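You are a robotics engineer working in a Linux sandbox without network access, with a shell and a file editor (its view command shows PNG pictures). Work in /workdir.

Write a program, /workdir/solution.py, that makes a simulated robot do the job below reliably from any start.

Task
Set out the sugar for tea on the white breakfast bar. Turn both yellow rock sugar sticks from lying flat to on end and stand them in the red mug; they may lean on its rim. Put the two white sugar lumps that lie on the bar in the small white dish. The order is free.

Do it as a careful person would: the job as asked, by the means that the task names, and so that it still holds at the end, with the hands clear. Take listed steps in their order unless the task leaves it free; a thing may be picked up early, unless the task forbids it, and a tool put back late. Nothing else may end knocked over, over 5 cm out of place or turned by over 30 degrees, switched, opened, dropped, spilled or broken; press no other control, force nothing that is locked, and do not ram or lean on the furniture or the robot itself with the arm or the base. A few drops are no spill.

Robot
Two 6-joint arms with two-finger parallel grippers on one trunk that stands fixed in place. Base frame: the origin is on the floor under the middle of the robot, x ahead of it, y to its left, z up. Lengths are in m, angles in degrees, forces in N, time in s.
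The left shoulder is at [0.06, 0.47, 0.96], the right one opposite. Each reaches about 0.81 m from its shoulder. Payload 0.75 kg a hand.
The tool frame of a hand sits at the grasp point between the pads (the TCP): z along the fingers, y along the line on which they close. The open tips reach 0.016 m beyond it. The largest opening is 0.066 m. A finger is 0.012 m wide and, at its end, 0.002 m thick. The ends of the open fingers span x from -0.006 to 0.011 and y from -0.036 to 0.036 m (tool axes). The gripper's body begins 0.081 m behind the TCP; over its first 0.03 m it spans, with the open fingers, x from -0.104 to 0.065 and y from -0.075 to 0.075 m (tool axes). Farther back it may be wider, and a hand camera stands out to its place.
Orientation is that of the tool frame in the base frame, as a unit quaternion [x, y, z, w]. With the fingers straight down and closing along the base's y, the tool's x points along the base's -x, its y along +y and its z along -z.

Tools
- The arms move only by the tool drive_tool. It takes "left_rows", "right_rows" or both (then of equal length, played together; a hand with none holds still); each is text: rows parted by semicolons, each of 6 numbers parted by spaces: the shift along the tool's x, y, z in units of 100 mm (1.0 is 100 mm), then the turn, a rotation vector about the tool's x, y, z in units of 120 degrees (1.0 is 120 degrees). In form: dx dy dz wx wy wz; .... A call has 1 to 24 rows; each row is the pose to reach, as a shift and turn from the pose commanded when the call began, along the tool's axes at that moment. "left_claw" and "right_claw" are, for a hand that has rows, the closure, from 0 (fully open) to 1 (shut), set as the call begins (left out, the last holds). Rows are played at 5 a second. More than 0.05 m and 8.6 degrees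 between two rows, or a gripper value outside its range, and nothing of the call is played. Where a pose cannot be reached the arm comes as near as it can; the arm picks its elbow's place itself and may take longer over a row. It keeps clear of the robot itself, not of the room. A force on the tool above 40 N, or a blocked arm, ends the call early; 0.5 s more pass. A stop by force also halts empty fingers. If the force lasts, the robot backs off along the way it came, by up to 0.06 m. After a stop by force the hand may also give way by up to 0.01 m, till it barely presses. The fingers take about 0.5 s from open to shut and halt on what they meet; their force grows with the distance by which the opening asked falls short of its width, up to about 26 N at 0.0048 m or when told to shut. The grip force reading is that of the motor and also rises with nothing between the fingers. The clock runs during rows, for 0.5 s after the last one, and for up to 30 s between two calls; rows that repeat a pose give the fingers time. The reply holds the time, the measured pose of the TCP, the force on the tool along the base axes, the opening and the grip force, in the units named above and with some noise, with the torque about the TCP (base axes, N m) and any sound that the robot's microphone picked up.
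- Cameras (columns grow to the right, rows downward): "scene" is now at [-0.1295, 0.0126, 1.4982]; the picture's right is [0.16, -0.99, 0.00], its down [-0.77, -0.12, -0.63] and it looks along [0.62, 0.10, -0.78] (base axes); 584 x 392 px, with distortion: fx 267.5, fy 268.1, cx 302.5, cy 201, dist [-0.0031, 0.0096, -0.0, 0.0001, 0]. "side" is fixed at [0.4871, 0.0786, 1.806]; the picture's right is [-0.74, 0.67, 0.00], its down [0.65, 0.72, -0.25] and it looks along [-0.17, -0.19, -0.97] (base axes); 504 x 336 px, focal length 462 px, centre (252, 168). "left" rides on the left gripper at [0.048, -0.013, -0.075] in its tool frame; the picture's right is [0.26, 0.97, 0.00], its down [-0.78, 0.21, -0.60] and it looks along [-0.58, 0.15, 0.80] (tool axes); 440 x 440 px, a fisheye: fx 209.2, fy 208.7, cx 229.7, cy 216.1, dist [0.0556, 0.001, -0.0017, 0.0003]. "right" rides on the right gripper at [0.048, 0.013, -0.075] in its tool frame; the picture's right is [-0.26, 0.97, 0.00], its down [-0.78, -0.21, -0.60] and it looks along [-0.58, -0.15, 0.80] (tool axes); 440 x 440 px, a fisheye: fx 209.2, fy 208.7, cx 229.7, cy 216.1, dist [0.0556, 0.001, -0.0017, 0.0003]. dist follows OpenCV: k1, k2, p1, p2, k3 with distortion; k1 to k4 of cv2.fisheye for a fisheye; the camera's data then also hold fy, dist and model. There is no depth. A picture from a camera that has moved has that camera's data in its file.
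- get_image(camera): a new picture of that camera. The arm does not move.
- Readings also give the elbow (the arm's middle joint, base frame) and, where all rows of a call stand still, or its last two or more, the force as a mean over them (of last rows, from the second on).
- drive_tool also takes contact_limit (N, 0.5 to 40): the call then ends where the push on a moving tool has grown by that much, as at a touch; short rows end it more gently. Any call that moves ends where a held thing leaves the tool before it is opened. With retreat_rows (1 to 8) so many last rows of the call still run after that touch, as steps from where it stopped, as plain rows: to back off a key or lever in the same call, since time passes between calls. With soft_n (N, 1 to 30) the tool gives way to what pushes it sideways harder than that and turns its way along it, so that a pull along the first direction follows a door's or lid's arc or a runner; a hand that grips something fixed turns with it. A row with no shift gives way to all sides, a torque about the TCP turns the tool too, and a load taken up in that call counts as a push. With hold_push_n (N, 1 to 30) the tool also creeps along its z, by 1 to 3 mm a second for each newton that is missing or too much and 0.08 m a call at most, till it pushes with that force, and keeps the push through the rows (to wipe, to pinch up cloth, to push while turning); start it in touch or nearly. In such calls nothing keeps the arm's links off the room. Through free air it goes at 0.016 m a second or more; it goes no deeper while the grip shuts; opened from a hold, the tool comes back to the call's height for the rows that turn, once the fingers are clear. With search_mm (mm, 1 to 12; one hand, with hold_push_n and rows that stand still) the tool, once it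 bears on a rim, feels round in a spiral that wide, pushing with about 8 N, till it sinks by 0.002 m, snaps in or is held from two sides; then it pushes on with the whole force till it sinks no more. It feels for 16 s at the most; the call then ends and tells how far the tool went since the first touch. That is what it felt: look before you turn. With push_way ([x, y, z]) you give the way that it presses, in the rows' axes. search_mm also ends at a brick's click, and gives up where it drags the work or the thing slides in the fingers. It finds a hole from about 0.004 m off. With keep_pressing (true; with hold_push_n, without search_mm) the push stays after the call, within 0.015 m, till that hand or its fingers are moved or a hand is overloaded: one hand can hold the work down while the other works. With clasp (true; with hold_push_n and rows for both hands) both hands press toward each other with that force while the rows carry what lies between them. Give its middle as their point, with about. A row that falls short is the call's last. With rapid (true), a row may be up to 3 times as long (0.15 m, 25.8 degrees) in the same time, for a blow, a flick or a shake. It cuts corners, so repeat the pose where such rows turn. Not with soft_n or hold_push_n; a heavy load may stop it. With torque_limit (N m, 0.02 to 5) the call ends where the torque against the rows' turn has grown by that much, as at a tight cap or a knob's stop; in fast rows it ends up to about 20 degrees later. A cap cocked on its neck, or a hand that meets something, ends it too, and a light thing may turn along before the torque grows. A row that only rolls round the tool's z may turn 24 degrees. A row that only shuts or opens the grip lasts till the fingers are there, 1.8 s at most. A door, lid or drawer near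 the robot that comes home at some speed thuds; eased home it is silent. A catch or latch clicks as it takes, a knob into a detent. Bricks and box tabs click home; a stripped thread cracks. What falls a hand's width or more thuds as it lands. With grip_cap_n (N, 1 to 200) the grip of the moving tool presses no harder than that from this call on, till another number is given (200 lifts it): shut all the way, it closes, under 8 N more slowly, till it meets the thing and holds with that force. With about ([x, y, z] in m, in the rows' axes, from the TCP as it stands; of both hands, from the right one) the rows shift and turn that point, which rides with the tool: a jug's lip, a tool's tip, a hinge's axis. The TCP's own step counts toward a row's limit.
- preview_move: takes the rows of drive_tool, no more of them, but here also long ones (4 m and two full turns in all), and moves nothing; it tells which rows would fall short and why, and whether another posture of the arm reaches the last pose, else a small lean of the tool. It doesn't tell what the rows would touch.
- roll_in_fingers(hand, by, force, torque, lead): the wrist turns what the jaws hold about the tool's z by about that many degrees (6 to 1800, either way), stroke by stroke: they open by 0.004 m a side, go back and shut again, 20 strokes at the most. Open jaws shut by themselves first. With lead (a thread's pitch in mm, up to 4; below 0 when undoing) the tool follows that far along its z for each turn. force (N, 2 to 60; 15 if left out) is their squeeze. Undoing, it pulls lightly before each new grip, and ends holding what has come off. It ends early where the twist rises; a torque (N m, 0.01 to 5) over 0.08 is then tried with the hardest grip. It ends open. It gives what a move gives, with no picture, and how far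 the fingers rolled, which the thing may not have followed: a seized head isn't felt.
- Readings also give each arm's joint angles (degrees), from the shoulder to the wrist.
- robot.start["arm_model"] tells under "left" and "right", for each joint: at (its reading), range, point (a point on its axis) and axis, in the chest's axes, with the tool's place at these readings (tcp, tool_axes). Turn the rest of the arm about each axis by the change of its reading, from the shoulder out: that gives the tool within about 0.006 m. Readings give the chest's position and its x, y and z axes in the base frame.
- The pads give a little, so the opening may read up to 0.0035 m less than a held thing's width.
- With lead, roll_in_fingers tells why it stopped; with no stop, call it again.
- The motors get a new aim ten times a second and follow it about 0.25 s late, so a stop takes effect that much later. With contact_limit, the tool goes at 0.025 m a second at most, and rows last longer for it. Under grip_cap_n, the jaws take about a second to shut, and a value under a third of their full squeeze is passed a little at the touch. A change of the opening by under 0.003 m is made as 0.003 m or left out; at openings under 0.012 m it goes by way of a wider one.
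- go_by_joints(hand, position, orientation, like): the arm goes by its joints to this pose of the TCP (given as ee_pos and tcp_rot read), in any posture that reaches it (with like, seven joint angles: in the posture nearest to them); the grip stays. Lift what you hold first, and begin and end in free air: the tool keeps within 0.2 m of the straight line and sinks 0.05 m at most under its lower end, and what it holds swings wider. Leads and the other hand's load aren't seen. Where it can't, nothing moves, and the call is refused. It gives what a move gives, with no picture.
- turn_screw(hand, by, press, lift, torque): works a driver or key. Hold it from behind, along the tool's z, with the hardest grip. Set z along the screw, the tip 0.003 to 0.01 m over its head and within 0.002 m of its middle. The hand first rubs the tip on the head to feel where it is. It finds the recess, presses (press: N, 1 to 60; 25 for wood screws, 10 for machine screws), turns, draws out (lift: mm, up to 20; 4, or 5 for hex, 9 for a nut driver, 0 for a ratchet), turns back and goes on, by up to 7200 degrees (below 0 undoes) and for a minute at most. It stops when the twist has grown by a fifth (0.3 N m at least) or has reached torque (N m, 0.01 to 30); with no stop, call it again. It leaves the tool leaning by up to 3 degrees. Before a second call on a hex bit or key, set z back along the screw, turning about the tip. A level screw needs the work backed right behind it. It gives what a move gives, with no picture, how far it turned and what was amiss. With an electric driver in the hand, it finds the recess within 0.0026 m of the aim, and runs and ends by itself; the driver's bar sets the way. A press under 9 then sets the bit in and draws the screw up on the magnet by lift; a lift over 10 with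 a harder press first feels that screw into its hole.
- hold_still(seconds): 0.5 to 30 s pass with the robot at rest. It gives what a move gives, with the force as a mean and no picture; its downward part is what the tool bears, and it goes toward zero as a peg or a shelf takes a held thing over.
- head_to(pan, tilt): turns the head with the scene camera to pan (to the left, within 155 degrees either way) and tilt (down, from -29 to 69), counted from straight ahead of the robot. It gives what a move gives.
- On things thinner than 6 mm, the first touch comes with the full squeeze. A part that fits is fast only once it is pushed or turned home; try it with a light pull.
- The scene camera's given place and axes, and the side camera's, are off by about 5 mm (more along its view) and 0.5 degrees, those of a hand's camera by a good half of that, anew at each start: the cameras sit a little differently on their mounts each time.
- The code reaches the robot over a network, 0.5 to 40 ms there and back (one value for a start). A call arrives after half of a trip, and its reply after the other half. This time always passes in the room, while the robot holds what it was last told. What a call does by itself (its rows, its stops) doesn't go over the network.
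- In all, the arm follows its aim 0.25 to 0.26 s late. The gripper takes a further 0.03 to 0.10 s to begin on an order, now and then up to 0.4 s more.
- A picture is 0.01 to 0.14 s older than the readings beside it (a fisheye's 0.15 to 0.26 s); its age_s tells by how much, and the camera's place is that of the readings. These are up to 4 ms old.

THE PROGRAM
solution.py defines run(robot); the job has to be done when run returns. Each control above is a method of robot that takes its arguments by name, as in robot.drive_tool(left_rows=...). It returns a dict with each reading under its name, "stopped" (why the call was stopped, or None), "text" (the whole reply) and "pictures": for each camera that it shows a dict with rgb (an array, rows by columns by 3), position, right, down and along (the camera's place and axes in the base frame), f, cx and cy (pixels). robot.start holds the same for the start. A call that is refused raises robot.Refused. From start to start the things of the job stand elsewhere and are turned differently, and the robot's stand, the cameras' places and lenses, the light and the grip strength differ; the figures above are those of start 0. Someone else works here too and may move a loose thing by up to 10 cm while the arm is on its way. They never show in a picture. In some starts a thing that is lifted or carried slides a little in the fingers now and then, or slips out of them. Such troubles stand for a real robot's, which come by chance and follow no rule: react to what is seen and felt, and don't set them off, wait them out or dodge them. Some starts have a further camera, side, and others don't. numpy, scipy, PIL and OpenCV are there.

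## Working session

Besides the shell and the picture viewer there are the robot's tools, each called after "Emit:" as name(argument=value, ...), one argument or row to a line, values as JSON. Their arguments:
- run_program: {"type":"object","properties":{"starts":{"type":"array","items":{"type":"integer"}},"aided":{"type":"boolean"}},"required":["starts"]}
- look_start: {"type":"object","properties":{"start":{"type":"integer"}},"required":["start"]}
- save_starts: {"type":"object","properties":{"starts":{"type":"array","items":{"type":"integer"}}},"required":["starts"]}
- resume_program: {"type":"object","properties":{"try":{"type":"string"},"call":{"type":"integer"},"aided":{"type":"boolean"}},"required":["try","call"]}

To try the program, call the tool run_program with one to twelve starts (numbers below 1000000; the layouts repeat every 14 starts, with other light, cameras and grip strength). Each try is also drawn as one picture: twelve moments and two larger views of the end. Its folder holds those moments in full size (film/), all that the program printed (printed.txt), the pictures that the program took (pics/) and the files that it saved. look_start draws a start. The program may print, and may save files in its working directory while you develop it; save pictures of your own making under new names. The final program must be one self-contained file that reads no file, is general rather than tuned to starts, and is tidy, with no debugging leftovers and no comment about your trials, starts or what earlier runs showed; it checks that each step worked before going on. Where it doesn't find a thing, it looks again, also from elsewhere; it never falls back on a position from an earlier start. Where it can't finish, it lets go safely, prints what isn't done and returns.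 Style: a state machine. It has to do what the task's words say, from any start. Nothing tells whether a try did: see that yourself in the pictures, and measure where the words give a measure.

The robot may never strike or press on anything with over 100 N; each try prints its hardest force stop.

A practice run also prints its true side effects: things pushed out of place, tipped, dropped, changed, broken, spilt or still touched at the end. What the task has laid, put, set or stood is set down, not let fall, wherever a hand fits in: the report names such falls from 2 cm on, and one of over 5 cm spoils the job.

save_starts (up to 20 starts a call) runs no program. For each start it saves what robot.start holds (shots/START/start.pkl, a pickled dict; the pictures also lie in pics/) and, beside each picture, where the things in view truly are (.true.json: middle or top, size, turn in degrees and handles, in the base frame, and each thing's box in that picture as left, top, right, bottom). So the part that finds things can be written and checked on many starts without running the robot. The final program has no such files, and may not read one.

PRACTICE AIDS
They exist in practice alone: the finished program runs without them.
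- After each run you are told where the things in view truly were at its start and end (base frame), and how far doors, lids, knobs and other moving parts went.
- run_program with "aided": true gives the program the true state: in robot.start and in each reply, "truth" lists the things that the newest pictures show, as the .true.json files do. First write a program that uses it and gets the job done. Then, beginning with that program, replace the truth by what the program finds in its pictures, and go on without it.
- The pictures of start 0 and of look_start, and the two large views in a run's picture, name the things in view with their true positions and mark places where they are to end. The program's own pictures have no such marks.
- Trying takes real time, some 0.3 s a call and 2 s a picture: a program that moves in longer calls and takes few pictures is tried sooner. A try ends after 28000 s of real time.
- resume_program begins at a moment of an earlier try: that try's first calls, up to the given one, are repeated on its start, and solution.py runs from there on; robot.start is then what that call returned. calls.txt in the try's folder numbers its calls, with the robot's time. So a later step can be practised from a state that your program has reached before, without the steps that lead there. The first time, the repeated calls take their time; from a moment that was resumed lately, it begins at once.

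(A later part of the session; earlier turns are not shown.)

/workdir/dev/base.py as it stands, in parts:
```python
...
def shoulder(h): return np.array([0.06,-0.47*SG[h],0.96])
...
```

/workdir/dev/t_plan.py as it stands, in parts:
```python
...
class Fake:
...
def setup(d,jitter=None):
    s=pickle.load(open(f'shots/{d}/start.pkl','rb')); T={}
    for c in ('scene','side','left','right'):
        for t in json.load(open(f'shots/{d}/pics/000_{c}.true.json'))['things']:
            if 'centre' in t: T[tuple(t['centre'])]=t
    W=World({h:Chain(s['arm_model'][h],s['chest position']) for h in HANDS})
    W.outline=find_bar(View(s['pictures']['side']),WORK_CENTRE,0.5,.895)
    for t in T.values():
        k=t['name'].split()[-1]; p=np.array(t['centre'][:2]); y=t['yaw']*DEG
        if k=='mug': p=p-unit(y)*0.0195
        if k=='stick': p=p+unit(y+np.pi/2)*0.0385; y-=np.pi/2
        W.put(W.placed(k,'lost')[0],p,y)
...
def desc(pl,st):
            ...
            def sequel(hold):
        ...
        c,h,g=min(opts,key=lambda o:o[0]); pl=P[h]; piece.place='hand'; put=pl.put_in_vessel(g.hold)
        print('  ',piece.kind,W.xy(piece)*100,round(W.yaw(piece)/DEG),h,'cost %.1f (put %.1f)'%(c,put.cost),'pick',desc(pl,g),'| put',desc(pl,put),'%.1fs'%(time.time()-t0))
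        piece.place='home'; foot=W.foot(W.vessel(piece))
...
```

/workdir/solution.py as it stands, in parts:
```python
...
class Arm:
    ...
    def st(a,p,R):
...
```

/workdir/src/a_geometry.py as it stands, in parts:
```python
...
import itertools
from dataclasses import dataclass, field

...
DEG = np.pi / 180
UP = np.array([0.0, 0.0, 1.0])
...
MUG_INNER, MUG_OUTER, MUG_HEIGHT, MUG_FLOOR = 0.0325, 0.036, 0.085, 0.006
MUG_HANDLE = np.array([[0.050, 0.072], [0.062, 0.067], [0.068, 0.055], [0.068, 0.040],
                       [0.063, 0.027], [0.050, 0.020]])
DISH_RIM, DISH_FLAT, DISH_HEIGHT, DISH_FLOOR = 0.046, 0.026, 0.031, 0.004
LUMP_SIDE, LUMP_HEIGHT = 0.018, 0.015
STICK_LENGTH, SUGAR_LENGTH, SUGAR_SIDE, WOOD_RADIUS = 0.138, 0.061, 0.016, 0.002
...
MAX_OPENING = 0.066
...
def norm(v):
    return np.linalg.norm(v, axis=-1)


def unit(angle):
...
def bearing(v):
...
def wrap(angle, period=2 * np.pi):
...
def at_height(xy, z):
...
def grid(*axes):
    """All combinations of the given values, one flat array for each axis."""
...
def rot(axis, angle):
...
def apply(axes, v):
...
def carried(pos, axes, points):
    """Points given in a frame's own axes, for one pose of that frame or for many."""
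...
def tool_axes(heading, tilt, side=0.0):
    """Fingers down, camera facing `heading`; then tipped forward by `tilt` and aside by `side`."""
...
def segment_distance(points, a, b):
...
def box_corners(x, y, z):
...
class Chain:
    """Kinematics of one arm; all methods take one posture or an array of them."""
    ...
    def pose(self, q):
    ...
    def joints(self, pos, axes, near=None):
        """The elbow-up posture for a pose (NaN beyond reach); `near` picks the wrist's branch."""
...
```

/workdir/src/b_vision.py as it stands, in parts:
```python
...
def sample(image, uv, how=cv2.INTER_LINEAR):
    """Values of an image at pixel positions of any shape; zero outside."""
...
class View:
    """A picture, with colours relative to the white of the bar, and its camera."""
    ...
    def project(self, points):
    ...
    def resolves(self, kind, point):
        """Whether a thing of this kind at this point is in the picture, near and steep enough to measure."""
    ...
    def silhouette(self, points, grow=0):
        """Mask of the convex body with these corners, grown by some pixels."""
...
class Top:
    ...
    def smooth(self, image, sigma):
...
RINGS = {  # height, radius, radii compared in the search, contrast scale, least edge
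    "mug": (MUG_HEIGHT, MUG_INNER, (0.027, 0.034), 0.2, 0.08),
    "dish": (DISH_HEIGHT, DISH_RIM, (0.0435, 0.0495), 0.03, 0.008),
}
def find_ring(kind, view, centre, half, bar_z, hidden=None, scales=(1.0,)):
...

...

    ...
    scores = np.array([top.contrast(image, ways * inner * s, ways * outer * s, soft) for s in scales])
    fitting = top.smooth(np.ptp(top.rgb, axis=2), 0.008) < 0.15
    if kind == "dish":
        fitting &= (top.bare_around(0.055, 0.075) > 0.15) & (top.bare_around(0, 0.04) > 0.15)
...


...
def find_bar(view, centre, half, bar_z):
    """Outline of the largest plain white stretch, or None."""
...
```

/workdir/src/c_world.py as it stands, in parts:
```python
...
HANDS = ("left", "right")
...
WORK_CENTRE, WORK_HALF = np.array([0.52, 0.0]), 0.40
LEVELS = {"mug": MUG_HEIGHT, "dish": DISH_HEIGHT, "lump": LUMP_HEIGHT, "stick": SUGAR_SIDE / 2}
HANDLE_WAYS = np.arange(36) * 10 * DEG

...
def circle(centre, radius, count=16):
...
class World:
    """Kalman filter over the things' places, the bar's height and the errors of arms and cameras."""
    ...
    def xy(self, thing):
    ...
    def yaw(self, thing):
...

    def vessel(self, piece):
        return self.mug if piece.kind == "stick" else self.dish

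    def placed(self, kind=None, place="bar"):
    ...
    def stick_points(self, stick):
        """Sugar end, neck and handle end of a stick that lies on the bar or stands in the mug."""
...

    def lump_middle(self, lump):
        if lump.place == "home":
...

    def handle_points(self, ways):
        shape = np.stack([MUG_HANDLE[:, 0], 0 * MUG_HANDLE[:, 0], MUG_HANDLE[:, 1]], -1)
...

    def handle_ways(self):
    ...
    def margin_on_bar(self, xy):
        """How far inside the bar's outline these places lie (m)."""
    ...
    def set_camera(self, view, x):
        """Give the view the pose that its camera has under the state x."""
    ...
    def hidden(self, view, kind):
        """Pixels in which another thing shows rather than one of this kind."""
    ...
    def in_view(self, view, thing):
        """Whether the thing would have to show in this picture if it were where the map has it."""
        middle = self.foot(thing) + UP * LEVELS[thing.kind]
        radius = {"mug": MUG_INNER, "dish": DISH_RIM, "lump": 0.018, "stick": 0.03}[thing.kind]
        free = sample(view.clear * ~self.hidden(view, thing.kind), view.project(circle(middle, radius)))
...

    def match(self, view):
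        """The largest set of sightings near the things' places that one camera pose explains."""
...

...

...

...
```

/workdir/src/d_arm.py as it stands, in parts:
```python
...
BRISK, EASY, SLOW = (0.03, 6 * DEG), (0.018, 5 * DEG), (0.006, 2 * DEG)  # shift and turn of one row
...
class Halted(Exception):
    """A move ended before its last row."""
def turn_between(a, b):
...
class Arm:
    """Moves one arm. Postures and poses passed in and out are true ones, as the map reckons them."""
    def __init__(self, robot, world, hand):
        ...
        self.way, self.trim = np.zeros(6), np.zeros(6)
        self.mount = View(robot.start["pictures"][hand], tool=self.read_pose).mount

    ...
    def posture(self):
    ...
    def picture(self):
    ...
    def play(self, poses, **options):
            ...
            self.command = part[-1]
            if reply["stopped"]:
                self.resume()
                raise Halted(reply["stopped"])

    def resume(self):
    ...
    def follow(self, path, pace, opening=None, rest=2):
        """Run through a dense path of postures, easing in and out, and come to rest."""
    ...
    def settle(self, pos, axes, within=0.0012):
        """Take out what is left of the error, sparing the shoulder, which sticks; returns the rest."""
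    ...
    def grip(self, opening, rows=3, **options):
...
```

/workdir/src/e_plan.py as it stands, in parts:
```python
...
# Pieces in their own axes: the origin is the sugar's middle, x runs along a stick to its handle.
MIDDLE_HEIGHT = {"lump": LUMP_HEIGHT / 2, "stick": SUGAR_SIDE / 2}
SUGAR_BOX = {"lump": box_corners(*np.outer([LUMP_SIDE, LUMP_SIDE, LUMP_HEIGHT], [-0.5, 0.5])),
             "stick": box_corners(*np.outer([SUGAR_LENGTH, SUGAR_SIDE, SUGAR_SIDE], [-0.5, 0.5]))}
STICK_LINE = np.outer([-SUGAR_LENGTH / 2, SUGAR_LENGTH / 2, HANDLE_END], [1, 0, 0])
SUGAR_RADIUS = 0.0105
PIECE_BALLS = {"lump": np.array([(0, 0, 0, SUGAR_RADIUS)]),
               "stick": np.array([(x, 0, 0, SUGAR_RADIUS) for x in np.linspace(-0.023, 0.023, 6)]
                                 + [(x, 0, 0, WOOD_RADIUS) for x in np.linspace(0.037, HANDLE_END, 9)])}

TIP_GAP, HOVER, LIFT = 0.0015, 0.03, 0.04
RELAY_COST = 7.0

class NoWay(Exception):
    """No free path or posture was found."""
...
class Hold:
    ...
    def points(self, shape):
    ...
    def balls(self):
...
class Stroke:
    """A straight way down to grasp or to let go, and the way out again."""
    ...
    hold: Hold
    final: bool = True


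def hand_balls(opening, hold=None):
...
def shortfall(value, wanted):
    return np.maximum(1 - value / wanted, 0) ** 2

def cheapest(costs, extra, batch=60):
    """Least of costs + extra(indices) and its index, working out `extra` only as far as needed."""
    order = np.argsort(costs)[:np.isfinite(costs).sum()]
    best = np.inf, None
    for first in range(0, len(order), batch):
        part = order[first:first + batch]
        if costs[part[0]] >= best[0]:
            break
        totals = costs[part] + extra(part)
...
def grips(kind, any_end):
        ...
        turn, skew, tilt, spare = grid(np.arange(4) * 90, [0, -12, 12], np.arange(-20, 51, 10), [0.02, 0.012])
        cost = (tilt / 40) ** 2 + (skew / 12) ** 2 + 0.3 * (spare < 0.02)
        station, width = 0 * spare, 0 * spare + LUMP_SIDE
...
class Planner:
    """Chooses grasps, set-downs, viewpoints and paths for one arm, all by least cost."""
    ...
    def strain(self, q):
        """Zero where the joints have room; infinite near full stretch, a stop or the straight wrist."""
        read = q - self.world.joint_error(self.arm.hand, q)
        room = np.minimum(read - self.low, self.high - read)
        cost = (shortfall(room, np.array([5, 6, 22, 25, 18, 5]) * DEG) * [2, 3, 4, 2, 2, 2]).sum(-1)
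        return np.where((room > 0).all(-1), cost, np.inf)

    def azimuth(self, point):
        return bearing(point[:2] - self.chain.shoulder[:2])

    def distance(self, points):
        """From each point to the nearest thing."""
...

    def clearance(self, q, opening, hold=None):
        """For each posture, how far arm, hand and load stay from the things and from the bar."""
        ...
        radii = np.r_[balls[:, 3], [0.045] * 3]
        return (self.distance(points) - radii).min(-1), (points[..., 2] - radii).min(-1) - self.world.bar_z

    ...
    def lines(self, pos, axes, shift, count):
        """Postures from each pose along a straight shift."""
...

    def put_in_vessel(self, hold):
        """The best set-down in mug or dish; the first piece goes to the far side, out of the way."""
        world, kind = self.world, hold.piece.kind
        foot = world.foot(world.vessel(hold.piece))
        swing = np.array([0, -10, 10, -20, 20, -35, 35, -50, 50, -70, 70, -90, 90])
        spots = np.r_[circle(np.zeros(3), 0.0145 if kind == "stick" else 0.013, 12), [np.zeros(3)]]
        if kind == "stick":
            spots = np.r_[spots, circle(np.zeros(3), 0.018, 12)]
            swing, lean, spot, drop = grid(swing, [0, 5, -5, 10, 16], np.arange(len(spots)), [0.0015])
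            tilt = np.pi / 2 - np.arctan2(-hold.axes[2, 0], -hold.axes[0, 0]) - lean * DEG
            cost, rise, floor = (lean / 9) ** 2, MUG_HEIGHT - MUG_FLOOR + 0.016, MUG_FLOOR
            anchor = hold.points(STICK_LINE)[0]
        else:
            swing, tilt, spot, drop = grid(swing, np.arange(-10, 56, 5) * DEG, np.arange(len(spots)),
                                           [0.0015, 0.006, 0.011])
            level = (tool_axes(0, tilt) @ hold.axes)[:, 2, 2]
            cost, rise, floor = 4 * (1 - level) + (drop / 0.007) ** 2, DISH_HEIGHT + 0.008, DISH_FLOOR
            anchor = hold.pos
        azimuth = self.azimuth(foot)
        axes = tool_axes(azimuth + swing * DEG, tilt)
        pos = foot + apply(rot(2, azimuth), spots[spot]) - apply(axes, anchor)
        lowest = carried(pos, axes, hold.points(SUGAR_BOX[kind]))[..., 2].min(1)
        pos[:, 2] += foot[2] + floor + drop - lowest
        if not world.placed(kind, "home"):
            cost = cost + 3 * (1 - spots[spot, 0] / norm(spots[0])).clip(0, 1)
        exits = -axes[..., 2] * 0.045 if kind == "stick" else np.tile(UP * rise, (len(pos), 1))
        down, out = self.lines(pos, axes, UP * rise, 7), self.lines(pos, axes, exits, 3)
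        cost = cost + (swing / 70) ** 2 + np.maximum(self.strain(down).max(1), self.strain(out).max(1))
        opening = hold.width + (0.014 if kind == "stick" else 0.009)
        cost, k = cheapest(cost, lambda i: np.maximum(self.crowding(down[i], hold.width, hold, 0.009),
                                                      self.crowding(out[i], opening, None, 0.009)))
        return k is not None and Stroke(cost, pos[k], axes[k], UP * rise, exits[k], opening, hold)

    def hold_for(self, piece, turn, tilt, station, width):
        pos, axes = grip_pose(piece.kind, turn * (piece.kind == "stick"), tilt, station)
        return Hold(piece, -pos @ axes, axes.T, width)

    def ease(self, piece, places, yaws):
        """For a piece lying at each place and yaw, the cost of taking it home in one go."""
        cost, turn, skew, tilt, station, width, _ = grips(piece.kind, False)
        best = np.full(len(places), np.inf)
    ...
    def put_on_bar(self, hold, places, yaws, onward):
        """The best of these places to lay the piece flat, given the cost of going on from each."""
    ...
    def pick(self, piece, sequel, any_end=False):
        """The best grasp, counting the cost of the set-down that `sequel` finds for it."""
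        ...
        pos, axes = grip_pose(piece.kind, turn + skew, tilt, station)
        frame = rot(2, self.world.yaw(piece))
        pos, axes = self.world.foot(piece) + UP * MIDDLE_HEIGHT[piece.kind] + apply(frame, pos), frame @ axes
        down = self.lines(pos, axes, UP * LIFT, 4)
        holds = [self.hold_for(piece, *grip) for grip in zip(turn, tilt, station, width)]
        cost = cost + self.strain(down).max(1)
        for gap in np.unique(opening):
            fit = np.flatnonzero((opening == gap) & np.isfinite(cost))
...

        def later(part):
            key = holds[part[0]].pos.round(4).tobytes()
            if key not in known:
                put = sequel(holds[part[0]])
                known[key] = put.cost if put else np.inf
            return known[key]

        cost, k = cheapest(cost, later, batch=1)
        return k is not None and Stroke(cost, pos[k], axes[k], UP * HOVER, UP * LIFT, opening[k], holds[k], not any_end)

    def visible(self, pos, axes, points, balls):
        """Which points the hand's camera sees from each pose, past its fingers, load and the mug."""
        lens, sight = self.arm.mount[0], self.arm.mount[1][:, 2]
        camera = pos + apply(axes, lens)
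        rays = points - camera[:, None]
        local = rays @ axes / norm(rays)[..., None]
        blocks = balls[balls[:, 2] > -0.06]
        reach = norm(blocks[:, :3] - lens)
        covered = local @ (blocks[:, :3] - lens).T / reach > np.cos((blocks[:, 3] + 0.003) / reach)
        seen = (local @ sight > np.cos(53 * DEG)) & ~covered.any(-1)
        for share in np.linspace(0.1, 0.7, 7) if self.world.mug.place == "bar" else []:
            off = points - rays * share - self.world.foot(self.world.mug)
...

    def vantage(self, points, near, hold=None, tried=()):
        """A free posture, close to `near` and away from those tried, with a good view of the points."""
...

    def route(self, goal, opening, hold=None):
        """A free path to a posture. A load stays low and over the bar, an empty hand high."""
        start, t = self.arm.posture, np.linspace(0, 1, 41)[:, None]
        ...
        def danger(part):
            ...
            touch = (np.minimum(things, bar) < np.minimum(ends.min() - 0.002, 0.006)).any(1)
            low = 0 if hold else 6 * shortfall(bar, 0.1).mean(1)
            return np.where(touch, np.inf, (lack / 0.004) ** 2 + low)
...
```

```bash
cd /workdir; python3 - <<'EOF'
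p='/workdir/src/a_geometry.py'; s=open(p).read()
s=s.replace('''    return np.linalg.norm(v, axis=-1)''','''    return np.sqrt(np.einsum("...i,...i", v, v))''')
open(p,'w').write(s)

p='/workdir/src/e_plan.py'; s=open(p).read()
old=s[s.index('    def distance(self, points):'):s.index('    def clearance(self, q')]
new='''    def distance_to(self, thing, points):
        world = self.world
        if thing.kind == "stick":
            end, neck, tip = world.stick_points(thing)
            inset = (neck - end) * 0.12
            return np.minimum(segment_distance(points, end + inset, neck - inset) - SUGAR_RADIUS,
                              segment_distance(points, neck, tip) - WOOD_RADIUS)
        if thing.kind == "lump":
            return norm(points - world.middle(thing)) - SUGAR_RADIUS
        off = points - world.foot(thing)
        section = np.stack([norm(off[:, :2]), off[:, 2]], -1)
        gap = segment_distance(section, *WALLS[thing.kind]) - 0.002
        if thing is world.mug:
            aside = np.abs(wrap(HANDLE_WAYS[:, None] - world.handle_ways())).min(1) - 5 * DEG
            aside = np.interp(bearing(off), HANDLE_WAYS, np.maximum(aside, 0), period=2 * np.pi)
            turned = at_height(section[:, :1] * unit(aside), off[:, 2])
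            gap = np.min([gap] + [norm(turned - [out, 0, up]) - 0.008 for out, up in MUG_HANDLE], 0)
        return gap

    def distance(self, points, radii):
        """From each set of balls to the nearest thing, up to FAR."""
        gaps, radii = np.full(points.shape[:-1], FAR), np.broadcast_to(radii, points.shape[:-1])
        for thing in self.world.placed() + self.world.placed(place="home"):
            close = norm(points - self.world.middle(thing)) - radii < EXTENT[thing.kind] + FAR
            gaps[close] = np.minimum(gaps[close], self.distance_to(thing, points[close]) - radii[close])
        return gaps.min(-1)

'''
s=s.replace(old,new)
s=s.replace("return (self.distance(points) - radii).min(-1), (points","return self.distance(points, radii), (points")
s=s.replace('''TIP_GAP, HOVER, LIFT = 0.0015, 0.03, 0.04
''','''WALLS = {"mug": np.array([[MUG_INNER + 0.002, 0], [MUG_INNER + 0.002, MUG_HEIGHT - 0.002]]),
         "dish": np.array([[DISH_FLAT + 0.002, 0.002], [DISH_RIM - 0.001, DISH_HEIGHT - 0.002]])}
EXTENT, FAR = {"mug": 0.08, "dish": 0.05, "lump": 0.011, "stick": 0.08}, 0.04

TIP_GAP, HOVER, LIFT = 0.0015, 0.03, 0.04
''')
old=s[s.index('        cost = (shortfall(room, np.array([5, 6'):s.index('    def azimuth(')]
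new='''        cost = (shortfall(room, np.array([5, 6, 22, 25, 18, 5]) * DEG) * [2, 3, 4, 2, 2, 2]).sum(-1)
        off_forearm = 0.096 + 0.095 * np.sin(q[..., 4]) * np.cos(q[..., 5]) + 0.077 * np.cos(q[..., 4])
        return np.where((room > 0).all(-1) & (off_forearm > 0), cost + 2 * shortfall(off_forearm, 0.015), np.inf)

'''
s=s.replace(old,new)
s=s.replace('''near full stretch, a stop or the straight wrist."""''','''at full stretch, a stop, the straight wrist or the forearm."""''')
s=s.replace('''"""Zero where the joints have room; infinite at full stretch, a stop, the straight wrist or the forearm."""''','''"""Zero where the joints have room; infinite at full stretch, at a stop, with the wrist
        straight, or where the gripper would meet the forearm."""''')
old=s[s.index('    def put_in_vessel(self, hold):'):s.index('    def hold_for(')]
new='''    def put_in_vessel(self, hold):
        """The best set-down in mug or dish; the first piece goes to the far side, out of the way."""
        world, kind = self.world, hold.piece.kind
        foot = world.foot(world.vessel(hold.piece))
        swing = np.array([0, -15, 15, -30, 30, -50, 50, -70, 70, -90, 90])
        spots = np.r_[circle(np.zeros(3), 0.0145 if kind == "stick" else 0.013, 12), [np.zeros(3)]]
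        if kind == "stick":
            spots = np.r_[spots, circle(np.zeros(3), 0.018, 12)]
            swing, lean, spot, drop = grid(swing, [0, 5, -5, 9, 15, 22], np.arange(len(spots)), [0.0015])
            tilt = np.pi / 2 - np.arctan2(-hold.axes[2, 0], -hold.axes[0, 0]) - lean * DEG
            cost, rise, floor = (lean / 9) ** 2, MUG_HEIGHT - MUG_FLOOR + 0.018, MUG_FLOOR
            anchor, opening, wanted = hold.points(STICK_LINE)[0], hold.width + 0.014, 0.009
        else:
            swing, tilt, spot, drop = grid(swing, np.r_[-10:30:10, 30:71:5] * DEG, np.arange(len(spots)),
                                           [0.0015, 0.006, 0.011, 0.017, 0.026])
            level = (tool_axes(0, tilt) @ hold.axes)[:, 2, 2]
            cost = 3 * (1 - level) + tilt ** 2 + drop / 0.003
            rise, floor = DISH_HEIGHT + 0.008, DISH_FLOOR
            anchor, opening, wanted = hold.pos, hold.width + 0.009, 0.006
        azimuth = self.azimuth(foot)
        axes = tool_axes(azimuth + swing * DEG, tilt)
        pos = foot + apply(rot(2, azimuth), spots[spot]) - apply(axes, anchor)
        pos[:, 2] += foot[2] + floor + drop - carried(pos, axes, hold.points(SUGAR_BOX[kind]))[..., 2].min(1)
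        if not world.placed(kind, "home"):
            cost = cost + 3 * (1 - spots[spot, 0] / norm(spots[0])).clip(0, 1)
        entry = UP * (rise - drop[:, None])
        exits = -axes[..., 2] * 0.045 if kind == "stick" else entry
        load = self.distance(carried(pos, axes, hold.balls()[:, :3]), hold.balls()[:, 3])
        cost = (cost + (swing / 70) ** 2 + 4 * shortfall(load, wanted)
                + self.strain(self.lines(pos, axes, entry, 2)).max(1))

        def crowding(i):
            down = self.lines(pos[i], axes[i], entry[i], 7 if kind == "stick" else 3)
            out = self.lines(pos[i], axes[i], exits[i], 3)
            return np.where(np.isfinite(self.strain(down).max(1) + self.strain(out).max(1)), np.maximum(
                self.crowding(down, hold.width, hold, wanted), self.crowding(out, opening, None, wanted)), np.inf)

        cost, k = cheapest(cost, crowding)
        return k is not None and Stroke(cost, pos[k], axes[k], entry[k], exits[k], opening, hold)

'''
s=s.replace(old,new)
s=s.replace('''    best = np.inf, None
    for first in range(0, len(order), batch):
        part = order[first:first + batch]
        if costs[part[0]] >= best[0]:
            break''','''    best = np.inf, None
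    for first in range(0, len(order), batch):
        part = order[first:first + batch]
        if costs[part[0]] >= best[0] - 0.3:
            break''')
s=s.replace('"""Least of costs + extra(indices) and its index, working out `extra` only as far as needed."""','"""Near the least of costs + extra(indices), and its index; `extra` is worked out as far as needed."""')
s=s.replace("cost = (tilt / 40) ** 2 + (skew / 12) ** 2","cost = (tilt / 30) ** 2 + (skew / 12) ** 2")
old=s[s.index('    def vantage(self'):s.index('    def route(self')]
new='''    def best_view(self, pos, axes, cost, points, opening, hold=None, height=0.0):
        """Of these poses, the posture that best shows the points and keeps off things and bar."""
        q = self.chain.joints(pos, axes)
        cost = cost + self.strain(q) + 12 * (1 - self.visible(pos, axes, points, hand_balls(opening, hold)).mean(1))

        def danger(part):
            things, bar = self.clearance(q[part], opening, hold)
            low = 10 * shortfall(bar, height) if height else 0
            return np.where((things > 0.008) & (bar > 0.015), 5 * shortfall(things, FAR) + low, np.inf)

        k = cheapest(np.nan_to_num(cost, nan=np.inf, posinf=np.inf), danger)[1]
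        if k is None:
            raise NoWay("no viewpoint")
        return q[k]

    def vantage(self, points, near, hold=None, tried=()):
        """A posture close to `near`, and away from camera places tried, with a wide view of the points."""
        world, middle = self.world, points.mean(0)
        opening = hold.width if hold else MAX_OPENING
        swing, nod, ahead, aside, reach = grid(
            np.array([0, -20, 20, -45, 45, -75, 75]) * DEG, np.array([0, -15, 15, -30, 30, -45, 45]) * DEG,
            [0.05, -0.2], [0, -0.4, 0.4], [0.13, 0.155, 0.18, 0.22, 0.27, 0.33])
        axes = rot(2, swing) @ self.chain.pose(near)[1] @ rot(1, -nod)
        aim = apply(axes, np.stack([ahead, aside, np.ones_like(ahead)], -1))
        camera = middle - aim / norm(aim)[:, None] * reach[:, None]
        pos = camera - apply(axes, self.arm.mount[0])
        slant = norm(aim[:, :2]) / np.maximum(-aim[:, 2], 0.01)
        others = np.array([world.foot(t) + UP * LEVELS[t.kind] for t in world.placed()]).reshape(-1, 3)
        company = self.visible(pos, axes, others, hand_balls(opening, hold)) & (norm(others - middle) < 0.25)
        cost = 1.5 * slant ** 2 + 8 * reach + norm(self.chain.joints(pos, axes) - near) / (50 * DEG)
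        cost += sum(8 * shortfall(norm(camera - earlier), 0.16) for earlier in tried) - 0.3 * company.sum(1)
        if hold:
            load = pos + apply(axes, hold.pos)
            cost += 8 * shortfall(world.margin_on_bar(load), 0.05) + 40 * load[:, 2]
        return self.best_view(pos, axes, cost, points, opening, hold, 0 if hold else 0.11)

    def close_view(self, grasp, points):
        """A posture just over a grasp, turned like it, that shows the points."""
        back, up = grid([0, 0.015, 0.03, 0.05, 0.07, -0.02], [HOVER, 0.045, 0.06])
        level = at_height(unit(bearing(grasp.axes[:, 0])), 0.0)
        pos = grasp.pos + back[:, None] * level + up[:, None] * UP
        return self.best_view(pos, np.tile(grasp.axes, (len(pos), 1, 1)), 20 * np.abs(back) + 30 * up,
                              points, grasp.opening)

'''
s=s.replace(old,new)
s=s.replace('''    def route(self, goal, opening, hold=None):
        """A free path to a posture. A load stays low and over the bar, an empty hand high."""''','''    def route(self, goal, opening, hold=None):
        """A free path to a posture. A load stays low and over the bar; an empty hand goes far only high up."""''')
s=s.replace("low = 0 if hold else 6 * shortfall(bar, 0.1).mean(1)","low = 0 if hold else 25 * norm(curved[-1, :2] - curved[0, :2]) * shortfall(bar, 0.11).mean(1)")
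s=s.replace("    return np.maximum(1 - value / wanted, 0) ** 2","    return np.maximum(1 - value / wanted, 0) ** 2")
open(p,'w').write(s)

p='/workdir/src/c_world.py'; s=open(p).read()
old=s[s.index('    def lump_middle(self, lump):'):s.index('    def handle_points(')]
new='''    def middle(self, thing):
        if thing.kind == "stick":
            return self.stick_points(thing)[::2].mean(0)
        if thing.place == "home":
            return self.foot(self.dish) + thing.rest
        return self.foot(thing) + UP * LEVELS[thing.kind] / 2

    def marks(self, thing):
        """The points that a picture has to show for a thing on the bar to be measured."""
        level = self.foot(thing) + UP * LEVELS[thing.kind]
        if thing.kind == "stick":
            outline = box_corners([-0.037, 0, 0.037], [-0.014, 0.014], [0])
            return carried(level, rot(2, self.yaw(thing)), np.r_[outline, [[0.05, 0, 0], [0.07, 0, 0]]])
        return circle(level, {"mug": MUG_INNER, "dish": DISH_RIM, "lump": 0.018}[thing.kind], 12)

'''
s=s.replace(old,new)
old=s[s.index('        middle = self.foot(thing) + UP * LEVELS[thing.kind]\n        radius'):s.index('    def match(self')]
new='''        marks = self.marks(thing)
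        free = sample(view.clear * ~self.hidden(view, thing.kind), view.project(marks))
        return view.resolves(thing.kind, marks.mean(0)) and free.mean() > (0.7 if thing.kind in RINGS else 0.95)

'''
s=s.replace(old,new)
open(p,'w').write(s)

p='/workdir/src/b_vision.py'; s=open(p).read()
s=s.replace('''    fitting = top.smooth(np.ptp(top.rgb, axis=2), 0.008) < 0.15
''','''    fitting = top.smooth(np.ptp(top.rgb, axis=2) * top.ok, 0.008) < 0.15
''')
open(p,'w').write(s)

p='/workdir/src/d_arm.py'; s=open(p).read()
s=s.replace('''            if reply["stopped"]:
                self.resume()
                raise Halted(reply["stopped"])
''','''            astray = (norm(self.read_pose[0] - self.command[0]) > 0.04
                      or norm(turn_between(self.read_pose[1], self.command[1])) > 8 * DEG)
            if reply["stopped"] or astray:
                self.resume()
                raise Halted(reply["stopped"] or "the arm fell short")
''')
open(p,'w').write(s)
EOF
cat > src/f_job.py <<'EOF'

# ---------------------------------------------------------------- the job

PARK, HEAD = np.array([0.25, 0.5, 1.15]), {"pan": 0, "tilt": 45}
GRIP_FORCE = {"lump": 15, "stick": 200}
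MAX_FAILURES, MAX_SEARCHES, MAX_STEPS = 7, 3, 220


class Job:
    """The state machine: each state is a method that returns the next one.

    survey -> (search) -> choose -> inspect -> grasp -> carry -> set_down -> confirm -> survey,
    until choose finds nothing left to do. A halted move or a dead end leads to recover.
    """

    def __init__(self, robot):
        start = robot.start
        self.robot = robot
        self.world = World({hand: Chain(start["arm_model"][hand], start["chest position"]) for hand in HANDS})
        self.planners = [Planner(self.world, Arm(robot, self.world, hand)) for hand in HANDS]
        self.planner = self.piece = self.stroke = self.hold = None
        self.searches, self.calibrated = 0, set()

    @property
    def arm(self):
        return self.planner.arm

    def run(self):
        self.robot.head_to(**HEAD)
        state = self.survey
        for _ in range(MAX_STEPS):
            try:
                state = state()
            except (Halted, NoWay, self.robot.Refused) as trouble:
                print(f"{state.__name__}: {trouble}")
                state = self.recover
            if state is None:
                break
        self.finish()

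    # ------------------------------------------------------------ looking and moving

    def take_view(self, head=False):
        view = View(self.robot.get_image(camera="scene")["pictures"]["scene"]) if head else self.arm.picture()
        self.world.set_camera(view, self.world.x)
        return view

    def observe(self, view):
        if self.hold:
            corners = self.hold.points(SUGAR_BOX[self.piece.kind] * [1.1, 1.3, 1.3])
            view.held = view.silhouette(carried(*self.arm.pose, corners), 2)
        return self.world.observe(view)

    def travel(self, goal, opening=MAX_OPENING, rest=2):
        opening = self.hold.width if self.hold else opening
        path = self.planner.route(goal, max(opening, self.arm.opening), self.hold)
        self.arm.follow(path, EASY if self.hold else BRISK, None if self.hold else opening, rest)

    def glide(self, pos, axes, pace, opening=None, rest=2):
        """Move the tool along a straight line."""
        (start, turned), share = self.arm.pose, np.linspace(0, 1, 12)[:, None]
        turns = Rotation.from_rotvec(turn_between(turned, axes) * share).as_matrix() @ turned
        path = self.arm.chain.joints(start + (pos - start) * share, turns, self.arm.posture)
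        if np.isnan(path).any():
            raise NoWay("out of reach")
        self.arm.follow(path, pace, opening, rest)

    def descend(self, stroke, opening=None):
        """Go to the top of a stroke and slowly down to its end."""
        self.travel(self.arm.chain.joints(stroke.pos + stroke.entry, stroke.axes), stroke.opening, rest=0)
        self.glide(stroke.pos, stroke.axes, SLOW, opening)
        return self.arm.settle(stroke.pos, stroke.axes)

    def park(self, planner):
        """Take an empty hand off the bar and out of the head camera's view."""
        arm = planner.arm
        goal = arm.chain.joints(PARK * [1, np.sign(arm.chain.shoulder[1]), 1], tool_axes(0, 20 * DEG))
        goal[5] = np.clip(arm.posture[5], -70 * DEG, 70 * DEG)
        if norm(arm.pose[0] - arm.chain.pose(goal)[0]) > 0.04:
            arm.follow(planner.route(goal, arm.opening), BRISK, rest=0)

    # ------------------------------------------------------------ planning

    def plan_relay(self, planner, piece):
        """A function that finds, for a hold, where to lay the piece so that one more move takes it home."""
        world = self.world
        x, y, yaws = grid(np.arange(0.28, 0.7, 0.04), np.arange(-0.4, 0.41, 0.04),
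                          np.arange(0, 360, 30 if piece.kind == "lump" else 20) * DEG)
        places = at_height(np.stack([x, y], -1), world.bar_z + MIDDLE_HEIGHT[piece.kind])
        room = world.margin_on_bar(carried(places, rot(2, yaws), PIECE_BALLS[piece.kind][:, :3])).min(1)
        places, yaws = places[room > 0.04], yaws[room > 0.04]
        onward = np.min([other.ease(piece, places, yaws) for other in self.planners], 0)
        return lambda hold: planner.put_on_bar(hold, places, yaws, onward + 6 * norm(places - world.foot(piece)))

    def plan_grasp(self, piece, planners):
        """The best planner and grasp for a piece: straight home if that is easy, else by way of the bar."""
        options = [(planner, planner.pick(piece, planner.put_in_vessel)) for planner in planners]
        if not any(grasp and grasp.cost < RELAY_COST + 3 for _, grasp in options):
            options += [(planner, planner.pick(piece, self.plan_relay(planner, piece), True)) for planner in planners]
        return min((option for option in options if option[1]), key=lambda option: option[1].cost, default=None)

    def replan_grasp(self):
        option = self.plan_grasp(self.piece, [self.planner])
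        if option is None:
            raise NoWay(f"no grasp for the {self.piece.kind}")
        self.stroke = option[1]

    def replan_put(self):
        final = self.stroke.final
        put = final and self.world.vessel(self.piece).place == "bar" and self.planner.put_in_vessel(self.hold)
        self.stroke = put or self.plan_relay(self.planner, self.piece)(self.hold)
        if not self.stroke:
            raise NoWay(f"no place for the {self.piece.kind}")

    # ------------------------------------------------------------ states

    def survey(self):
        """With both hands out of the way, map the bar from the head."""
        world = self.world
        for planner in self.planners:
            self.park(planner)
        view = self.take_view(head=True)
        if world.outline is None:
            world.outline = find_bar(view, WORK_CENTRE, WORK_HALF + 0.1, world.bar_z)
        seen, _ = self.observe(view)
        for thing in world.placed():
            if thing not in seen and world.in_view(view, thing):
                thing.place = "lost"
        return self.search if world.placed(place="lost") and self.searches < MAX_SEARCHES else self.choose

    def search(self):
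        """Look for what is missing with the hand cameras, beginning where it was last."""
        world = self.world
        self.searches += 1
        spots = np.stack(grid(np.arange(0.36, 0.7, 0.16), np.arange(-0.32, 0.33, 0.16)), -1)
        spots = list(spots[world.margin_on_bar(spots) > 0])
        while spots and world.placed(place="lost"):
            spots.sort(key=lambda spot: norm(spot - world.xy(world.placed(place="lost")[0])))
            spot = at_height(spots.pop(0), world.bar_z)
            self.planner = min(self.planners, key=lambda planner: norm(planner.chain.shoulder - spot))
            for planner in self.planners:
                if planner is not self.planner:
                    self.park(planner)
            self.travel(self.planner.vantage(circle(spot, 0.08), self.planner.facing(spot)))
            self.observe(self.take_view())
        return self.survey if world.placed(place="lost") else self.choose

    def choose(self):
        """Take the easiest piece next; lumps go first, while nothing stands in the mug."""
        world, options = self.world, []
        for piece in sorted(world.pieces, key=lambda piece: piece.failures):
            if piece.place == world.vessel(piece).place == "bar" and piece.failures < MAX_FAILURES:
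                option = self.plan_grasp(piece, self.planners)
                if option:
                    options.append((option[1].cost + 2 * piece.failures + 8 * (piece.kind == "stick"), piece, *option))
                    if options[-1][0] < 5 + 8 * (piece.kind == "stick") * (not world.placed("lump")):
                        break
        if not options:
            return None
        _, self.piece, planner, self.stroke = min(options, key=lambda option: option[0])
        for other in self.planners:
            if other is not planner:
                self.park(other)
        self.planner = planner
        return self.inspect

    def inspect(self):
        """See the piece from above; an arm's first turn also takes in the vessel, to learn its errors."""
        world, planner = self.world, self.planner
        near, tried = planner.chain.joints(self.stroke.pos, self.stroke.axes), []
        if planner not in self.calibrated:
            vessel = world.vessel(self.piece)
            self.travel(planner.vantage(world.marks(vessel), planner.facing(world.foot(vessel))))
            view = self.take_view()
            self.observe(view)
            self.calibrated.add(planner)
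            tried.append(view.pos)
        for _ in range(2):
            self.travel(planner.vantage(world.marks(self.piece), near, tried=tried))
            view = self.take_view()
            if self.piece in self.observe(view)[0]:
                return self.grasp
            tried.append(view.pos)
        self.piece.place = "lost"
        raise NoWay(f"the {self.piece.kind} is not where it was")

    def grasp(self):
        """Take a last look from close by, go down, shut the jaws, lift, and check the load."""
        world, piece = self.world, self.piece
        self.replan_grasp()
        self.travel(self.planner.close_view(self.stroke, world.marks(piece)), self.stroke.opening)
        view = self.take_view()
        seen, moved = self.observe(view)
        if piece in moved or (piece not in seen and world.in_view(view, piece)):
            piece.failures += 1
            return self.inspect if piece.failures < MAX_FAILURES else self.survey
        self.stroke = self.planner.follow_piece(self.stroke)
        if moved or not self.planner.is_free(self.stroke):
            self.replan_grasp()
        grasp = self.stroke
        self.descend(grasp)
        self.hold, piece.place = grasp.hold, "hand"
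        self.arm.grip(0, rows=5, grip_cap_n=GRIP_FORCE[piece.kind])
        self.take_view()
        self.glide(grasp.pos + grasp.exit, grasp.axes, EASY)
        self.check_hold([self.take_view()])
        return self.carry

    def check_hold(self, views):
        if self.arm.opening < self.hold.width - 0.006:
            self.let_go()
            raise Halted(f"the {self.piece.kind} is not in the hand")

    def let_go(self):
        self.hold, self.piece.place = None, "lost"

    def carry(self):
        """Bring the piece to where the hand's camera sees the vessel, and plan the set-down on that."""
        world, vessel, tried = self.world, self.world.vessel(self.piece), []
        self.replan_put()
        while self.stroke.final:
            near = self.planner.chain.joints(self.stroke.pos + self.stroke.entry, self.stroke.axes)
            self.travel(self.planner.vantage(world.marks(vessel), near, self.hold, tried))
            views = [self.take_view(), self.take_view(head=True)]
            self.check_hold(views)
            (seen, moved), (_, moved_too) = (self.observe(view) for view in views)
            tried.append(views[0].pos)
            sure = vessel in seen and vessel not in moved + moved_too
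            self.stroke.final = sure or len(tried) < 4
            self.replan_put()
            if sure:
                break
        return self.set_down

    def set_down(self):
        """Lower the piece till it all but touches, open the jaws a little and draw back."""
        world, piece, put = self.world, self.piece, self.stroke
        self.descend(put)
        self.check_hold([self.take_view()])
        pos, axes = self.arm.pose
        self.arm.grip(put.opening, rows=5)
        self.hold = None
        if not put.final:
            world.put(piece, pos + axes @ put.hold.pos, bearing(axes @ put.hold.axes[:, 0]), 0.004)
        elif piece.kind == "stick":
            end = carried(pos, axes, put.hold.points(STICK_LINE))[0] - world.foot(world.mug)
            piece.place, piece.rest = "home", at_height(end, MUG_FLOOR) + np.outer([0, SUGAR_LENGTH, STICK_LENGTH], UP)
        else:
            middle = pos + axes @ put.hold.pos - world.foot(world.dish)
            piece.place, piece.rest = "home", at_height(middle, DISH_FLOOR + LUMP_HEIGHT / 2)
        self.glide(put.pos + put.exit, put.axes, EASY)
        return self.confirm if put.final else self.survey

    def confirm(self):
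        world, vessel = self.world, self.world.vessel(self.piece)
        first = self.take_view()
        self.observe(first)
        self.travel(self.planner.vantage(world.marks(vessel), self.arm.posture, tried=[first.pos]))
        self.observe(self.take_view())
        return self.survey

    def recover(self):
        if self.piece:
            self.piece.failures += 1
        if self.hold:
            self.check_hold([self.take_view()])
            return self.carry
        return self.survey

    def finish(self):
        for planner in self.planners:
            self.park(planner)
        left = [piece for piece in self.world.pieces if piece.place != "home"]
        for piece in left:
            print(f"Not done: a {piece.kind} is not in the {self.world.vessel(piece).kind}.")
        if not left:
            print("Done: both sticks stand in the mug and both lumps lie in the dish.")


def run(robot):
    Job(robot).run()
EOF
python3 - <<'EOF'
p='/workdir/src/e_plan.py'; s=open(p).read()
s=s.replace('''    def distance_to(self''','''    def facing(self, point):
        """An easy posture that points the hand toward a place."""
        azimuth = self.azimuth(point)
        reach = np.clip(norm(point[:2] - self.chain.shoulder[:2]), 0.35, 0.58)
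        pos = at_height(self.chain.shoulder[:2] + unit(azimuth) * reach, self.world.bar_z + 0.13)
        return self.chain.joints(pos, tool_axes(azimuth, 25 * DEG))

    def distance_to(self''')
s=s.replace('''        def later(part):
            key = holds[part[0]].pos.round(4).tobytes()
            if key not in known:
                put = sequel(holds[part[0]])
                known[key] = put.cost if put else np.inf
            return known[key]

        cost, k = cheapest(cost, later, batch=1)
        return k is not None and Stroke(cost, pos[k], axes[k], UP * HOVER, UP * LIFT, opening[k], holds[k], not any_end)
''','''        def later(part):
            key = holds[part[0]].pos.round(4).tobytes()
            if key not in known:
                put = sequel(holds[part[0]])
                known[key] = put.cost if put else np.inf
            return known[key]

        piece.place = "hand"
        cost, k = cheapest(cost, later, batch=1)
        piece.place = "bar"
        return k is not None and Stroke(cost, pos[k], axes[k], UP * HOVER, UP * LIFT, opening[k], holds[k],
                                        not any_end, self.world.frame(piece))

    def follow_piece(self, grasp):
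        """The same grasp at the piece's newest place, or False if it is not free there."""
        old, new = grasp.frame, self.world.frame(grasp.hold.piece)
        turn = new[1] @ old[1].T
        grasp = replace(grasp, pos=new[0] + turn @ (grasp.pos - old[0]), axes=turn @ grasp.axes, frame=new)
        down = self.lines(grasp.pos, grasp.axes, grasp.exit, 4)
        return np.isfinite(self.strain(down).max() + self.crowding(down, grasp.opening)) and grasp
''')
s=s.replace('''        frame = rot(2, self.world.yaw(piece))
        pos, axes = self.world.foot(piece) + UP * MIDDLE_HEIGHT[piece.kind] + apply(frame, pos), frame @ axes
''','''        middle, frame = self.world.frame(piece)
        pos, axes = middle + apply(frame, pos), frame @ axes
''')
s=s.replace('''    final: bool = True
''','''    final: bool = True
    frame: tuple = None
''')
s=s.replace('''MIDDLE_HEIGHT = {"lump": LUMP_HEIGHT / 2, "stick": SUGAR_SIDE / 2}
''','')
open(p,'w').write(s)
p='/workdir/src/c_world.py'; s=open(p).read()
s=s.replace('''HANDLE_WAYS =''','''MIDDLE_HEIGHT = {"lump": LUMP_HEIGHT / 2, "stick": SUGAR_SIDE / 2}
HANDLE_WAYS =''')
s=s.replace('''    def vessel(self, piece):''','''    def frame(self, piece):
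        return self.foot(piece) + UP * MIDDLE_HEIGHT[piece.kind], rot(2, self.yaw(piece))

    def vessel(self, piece):''')
open(p,'w').write(s)
p='/workdir/src/f_job.py'; s=open(p).read()
s=s.replace('''        if moved or not self.planner.is_free(self.stroke):''','''        if moved or not self.stroke:''')
open(p,'w').write(s)
p='/workdir/src/a_geometry.py'; s=open(p).read()
s=s.replace("from dataclasses import dataclass, field","from dataclasses import dataclass, replace")
open(p,'w').write(s)
EOF
cat > dev/wrap.py <<'EOF'


# ---- development only
import pickle as _pickle, time as _time, traceback as _tb, copy as _copy
np.set_printoptions(precision=1, suppress=True, linewidth=220)
class _Spy:
    def __init__(s, robot):
        s._r = robot; s.start = robot.start; s.Refused = robot.Refused; s.log = [('start', {}, dict(robot.start))]; s.n = 0; s.t = 0; s.state = None
    def __getattr__(s, name):
        f = getattr(s._r, name)
        def call(**k):
            s.n += 1
            r = f(**k); s.log.append((name, k, r)); s.t = r.get('time', s.t)
            if r.get('stopped'): print('   !! call', s.n, name, 'STOPPED', r['stopped'], '|', r['text'][:200].replace('\n', ' / '))
            if 'short' in r.get('text', ''): print('   !! call', s.n, [l for l in r['text'].split('\n') if 'short' in l])
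            return r
        return call
def _trace(cls, name, before=None, after=None):
    f = getattr(cls, name)
    def g(self, *a, **k):
        t0 = _time.process_time(); c = before(self, *a, **k) if before else None
        r = f(self, *a, **k)
        if after: after(self, r, c, _time.process_time() - t0, *a, **k)
        return r
    g.__name__ = name; setattr(cls, name, g)
def _enter(name):
    def f(job):
        SPY.state = name; SPY.job = job
        print('[%d t=%.0f] %s' % (SPY.n, SPY.t, name), job.planner.arm.hand if job.planner else '', job.world.things.index(job.piece) if job.piece else '')
    return f
for _n in 'survey search choose inspect grasp carry set_down confirm recover back_off'.split():
    if hasattr(Job, _n): _trace(Job, _n, _enter(_n))
def _obs(W, r, c, dt, v):
    print('     %d look %s' % (SPY.n, v.hand or 'head'), ''.join(t.kind[0] if t in r[0] else '?' if t.place == 'bar' and W.in_view(v, t) else '-' if t.place == 'bar' else t.place[:2].upper() for t in W.things),
          'step', (v.pos - c) * 1000, [(t.kind, (W.xy(t) * 1000).round().tolist()) for t in r[1]] or '')
_trace(World, 'observe', lambda W, v: v.pos.copy(), _obs)
def _tv(job, v, c, dt, head=False):
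    SPY.log.append(('note', dict(n=SPY.n, state=SPY.state, hand=job.planner and job.arm.hand, pose=job.planner and job.arm.pose, cam=(v.pos, v.axes), x=job.world.x.copy(),
        things=[(t.place, t.rest) for t in job.world.things], piece=job.piece and job.world.things.index(job.piece), hold=job.hold and (job.hold.pos, job.hold.axes, job.hold.width)), None))
_trace(Job, 'take_view', None, _tv)
def _desc(job, r, c, dt, st, *a):
    q = job.arm.posture
    print('     %d descend cost %.1f final %s tilt %.0f left %s q %s' % (SPY.n, st.cost, st.final, np.arccos(-st.axes[2, 2]) / DEG, (job.arm.pose[0] - st.pos) * 1000, (q / DEG).round().astype(int).tolist()))
_trace(Job, 'descend', None, _desc)
_trace(Job, 'plan_grasp', None, lambda job, r, c, dt, piece, pl: print('     plan', job.world.things.index(piece), r and (r[0].arm.hand, round(float(r[1].cost), 1), r[1].final), '%.1fs' % dt))
_run = run
def run(robot):
    global SPY
    SPY = _Spy(robot)
    try: _run(SPY)
    except Exception: print(_tb.format_exc())
    finally:
        _pickle.dump(SPY.log, open('log.pkl', 'wb')); W = SPY.job.world
        print('rest', [None if t.rest is None else (t.rest[::2] if t.kind == 'stick' else t.rest).round(3).tolist() for t in W.pieces], 't', SPY.t)
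EOF
cat > dev/build.sh <<'EOF'
#!/bin/sh
cd /workdir
if [ "$1" = final ]; then cat src/[a-y]_*.py > solution.py; else cat src/[a-y]_*.py dev/wrap.py > solution.py; fi
python3 -c "import ast;ast.parse(open('solution.py').read())" && wc -l solution.py
EOF
chmod +x dev/build.sh; dev/build.sh
cat > dev/t_plan2.py <<'EOF'
__name__='x'; exec(open('/workdir/dev/t_plan.py').read())
for d in sys.argv[1:]:
    W,P=setup(d); J=Job.__new__(Job); J.world=W; J.planners=list(P.values()); print('start',d,'mug',W.xy(W.mug)*100,'dish',W.xy(W.dish)*100)
    for piece in W.pieces:
      for rep in range(3):
        t0=time.time(); o=J.plan_grasp(piece,J.planners)
        if not o: print('  ',piece.kind,W.xy(piece)*100,round(W.yaw(piece)/DEG),'NONE'); piece.place='lost'; break
        pl,g=o; t1=time.time()-t0; J.planner=pl; J.piece=piece; J.stroke=g; J.hold=g.hold; piece.place='hand'; J.replan_put(); put=J.stroke
        print('  ',piece.kind,W.xy(piece)*100,round(W.yaw(piece)/DEG),pl.arm.hand,g.final,'cost %.1f (put %.1f)'%(g.cost,put.cost),'pick',desc(pl,g),'| put',desc(pl,put),'%.1fs'%t1)
        if not put.final:
            W.put(piece,put.pos+put.axes@g.hold.pos,bearing(put.axes@g.hold.axes[:,0])); continue
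        piece.place='home'; foot=W.foot(W.vessel(piece))
        if piece.kind=='lump': piece.rest=at_height(put.pos+put.axes@g.hold.pos-foot,.0115)
        else: e=put.pos+put.axes@g.hold.points(STICK_LINE)[0]-foot; piece.rest=e+np.outer([0,SUGAR_LENGTH,STICK_LENGTH],UP)
        break
EOF
export OMP_NUM_THREADS=1; python3 dev/t_plan2.py 0 1 2 7 10 2>&1 | grep -v Warn
```

```text
1712 solution.py
start 0 mug [ 48.7 -23.9] dish [49.1  9.1]
   lump [40.5 -7.8] 27 left True cost 1.7 (put 0.7) pick tilt 30 q [57, 43, 56, 4, 51, -8] | put tilt 20 q [41, 36, 65, 0, 59, 0] 1.0s
   lump [39.5  2.3] 10 left True cost 1.0 (put 0.9) pick tilt 10 q [51, 37, 63, 5, 71, 150] | put tilt 10 q [41, 38, 60, 0, 72, 0] 1.7s
   stick [ 42.2 -16. ] -180 right True cost 0.5 (put 0.5) pick tilt 25 q [57, 10, 110, -28, 49, -106] | put tilt 65 q [44, 7, 115, -88, 41, 110] 0.5s
   stick [ 39.8 -11.5] -1 right True cost 1.7 (put 0.8) pick tilt  5 q [40, 45, 48, 3, 90, 40] | put tilt 85 q [54, 19, 114, -96, 76, 133] 0.3s
start 1 mug [ 67.5 -13.2] dish [69.7  8.7]
   lump [45.3 14.1] 79 left True cost 7.4 (put 6.9) pick tilt 20 q [44, 24, 88, -14, 52, 40] | put tilt 55 q [31, 58, 36, 0, 31, 0] 1.5s
   lump [47.5  6. ] 172 left True cost 7.3 (put 6.9) pick tilt 20 q [49, 39, 61, -14, 65, 46] | put tilt 50 q [31, 52, 45, 0, 33, 0] 1.5s
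   stick [ 53.5 -13.1] -178 right True cost 0.6 (put 0.6) pick tilt 25 q [47, 25, 87, -22, 52, -124] | put tilt 65 q [24, 41, 60, 51, 24, -57] 0.7s
   stick [46.6 -2.5] 4 right False cost 9.4 (put 8.0) pick tilt 20 q [53, 44, 52, -16, 71, -127] | put tilt 20 q [41, 38, 64, 20, 82, 77] 4.4s
   stick [40. -8.] 140 right True cost 0.5 (put 0.5) pick tilt 20 q [64, 40, 60, -19, 86, -73] | put tilt 70 q [40, 39, 66, -77, 39, 89] 1.7s
start 2 mug [ 62.3 -14.5] dish [58.3  4.8]
   lump [ 52.8 -14. ] -124 right True cost 6.2 (put 5.7) pick tilt 20 q [32, 34, 70, 9, 58, -27] | put tilt 55 q [45, 55, 42, 0, 28, 0] 1.4s
   lump [39.  11.5] 122 left True cost 4.5 (put 4.5) pick tilt  0 q [47, 29, 76, 0, 75, -11] | put tilt 35 q [46, 48, 46, -24, 58, 44] 2.6s
   stick [ 47.8 -19.4] 81 right True cost 2.7 (put 1.1) pick tilt  5 q [38, 43, 52, 3, 81, -43] | put tilt 95 q [47, 51, 58, -103, 70, 113] 0.6s
   stick [ 41.7 -11.5] -196 right True cost 0.5 (put 0.5) pick tilt 20 q [61, 23, 89, -22, 65, -94] | put tilt 70 q [42, 29, 83, -86, 39, 102] 1.3s
start 7 mug [ 51. -26.] dish [52.9  1.6]
   lump [41.5 11. ] -163 left True cost 1.3 (put 1.2) pick tilt 10 q [42, 37, 64, 9, 85, -122] | put tilt 35 q [44, 44, 55, 0, 46, 0] 0.8s
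   lump [46.5 11.4] -115 left True cost 2.6 (put 2.5) pick tilt 10 q [38, 39, 60, 10, 79, -79] | put tilt 30 q [44, 41, 58, 0, 51, 0] 1.7s
   stick [ 48.7 -17.8] -186 right True cost 0.5 (put 0.5) pick tilt 25 q [49, 17, 101, -27, 51, -110] | put tilt 65 q [40, 8, 113, -87, 40, 109] 0.7s
   stick [ 50.6 -11.7] 15 right False cost 8.6 (put 7.7) pick tilt 20 q [39, 45, 51, -9, 66, 26] | put tilt 20 q [38, 44, 51, 20, 89, -103] 4.3s
   stick [ 48. -12.] 140 right True cost 0.5 (put 0.5) pick tilt 25 q [57, 42, 57, -25, 84, -80] | put tilt 65 q [42, 4, 119, -88, 41, 112] 1.0s
start 10 mug [ 51.8 -25.6] dish [61.5 -6.3]
   lump [51.1 -4.8] 71 right True cost 2.4 (put 1.6) pick tilt 20 q [40, 47, 47, 11, 69, -34] | put tilt 45 q [36, 47, 54, 0, 34, 0] 0.8s
   lump [47.7 13.4] 8 left True cost 8.8 (put 8.3) pick tilt 20 q [45, 31, 76, -18, 62, 60] | put tilt 60 q [44, 55, 44, 0, 21, 0] 1.1s
   stick [ 47.8 -16. ] -180 right True cost 0.5 (put 0.5) pick tilt 25 q [50, 15, 102, -26, 49, -115] | put tilt 65 q [40, 10, 111, -86, 40, 108] 0.6s
   stick [41.9 -9.3] -21 right True cost 2.1 (put 1.0) pick tilt  0 q [40, 44, 49, 0, 86, 61] | put tilt 90 q [1, 23, 110, 101, 79, -135] 0.5s
```

```bash
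cd /workdir; python3 - <<'EOF'
p='/workdir/src/e_plan.py'; s=open(p).read()
s=s.replace("tilt ** 2 + drop / 0.003","tilt ** 2 + (drop / 0.006) ** 2")
s=s.replace("        cost = cost + self.strain(down).max(1)\n        for gap","        cost = cost + self.strain(down).max(1) + 0.1 * np.nan_to_num(down[:, 0, 5]) ** 2\n        for gap")
open(p,'w').write(s)
EOF
dev/build.sh; wc -l src/*
```

```text
1712 solution.py
  152 src/a_geometry.py
  421 src/b_vision.py
  305 src/c_world.py
  118 src/d_arm.py
  381 src/e_plan.py
  281 src/f_job.py
 1658 total
```

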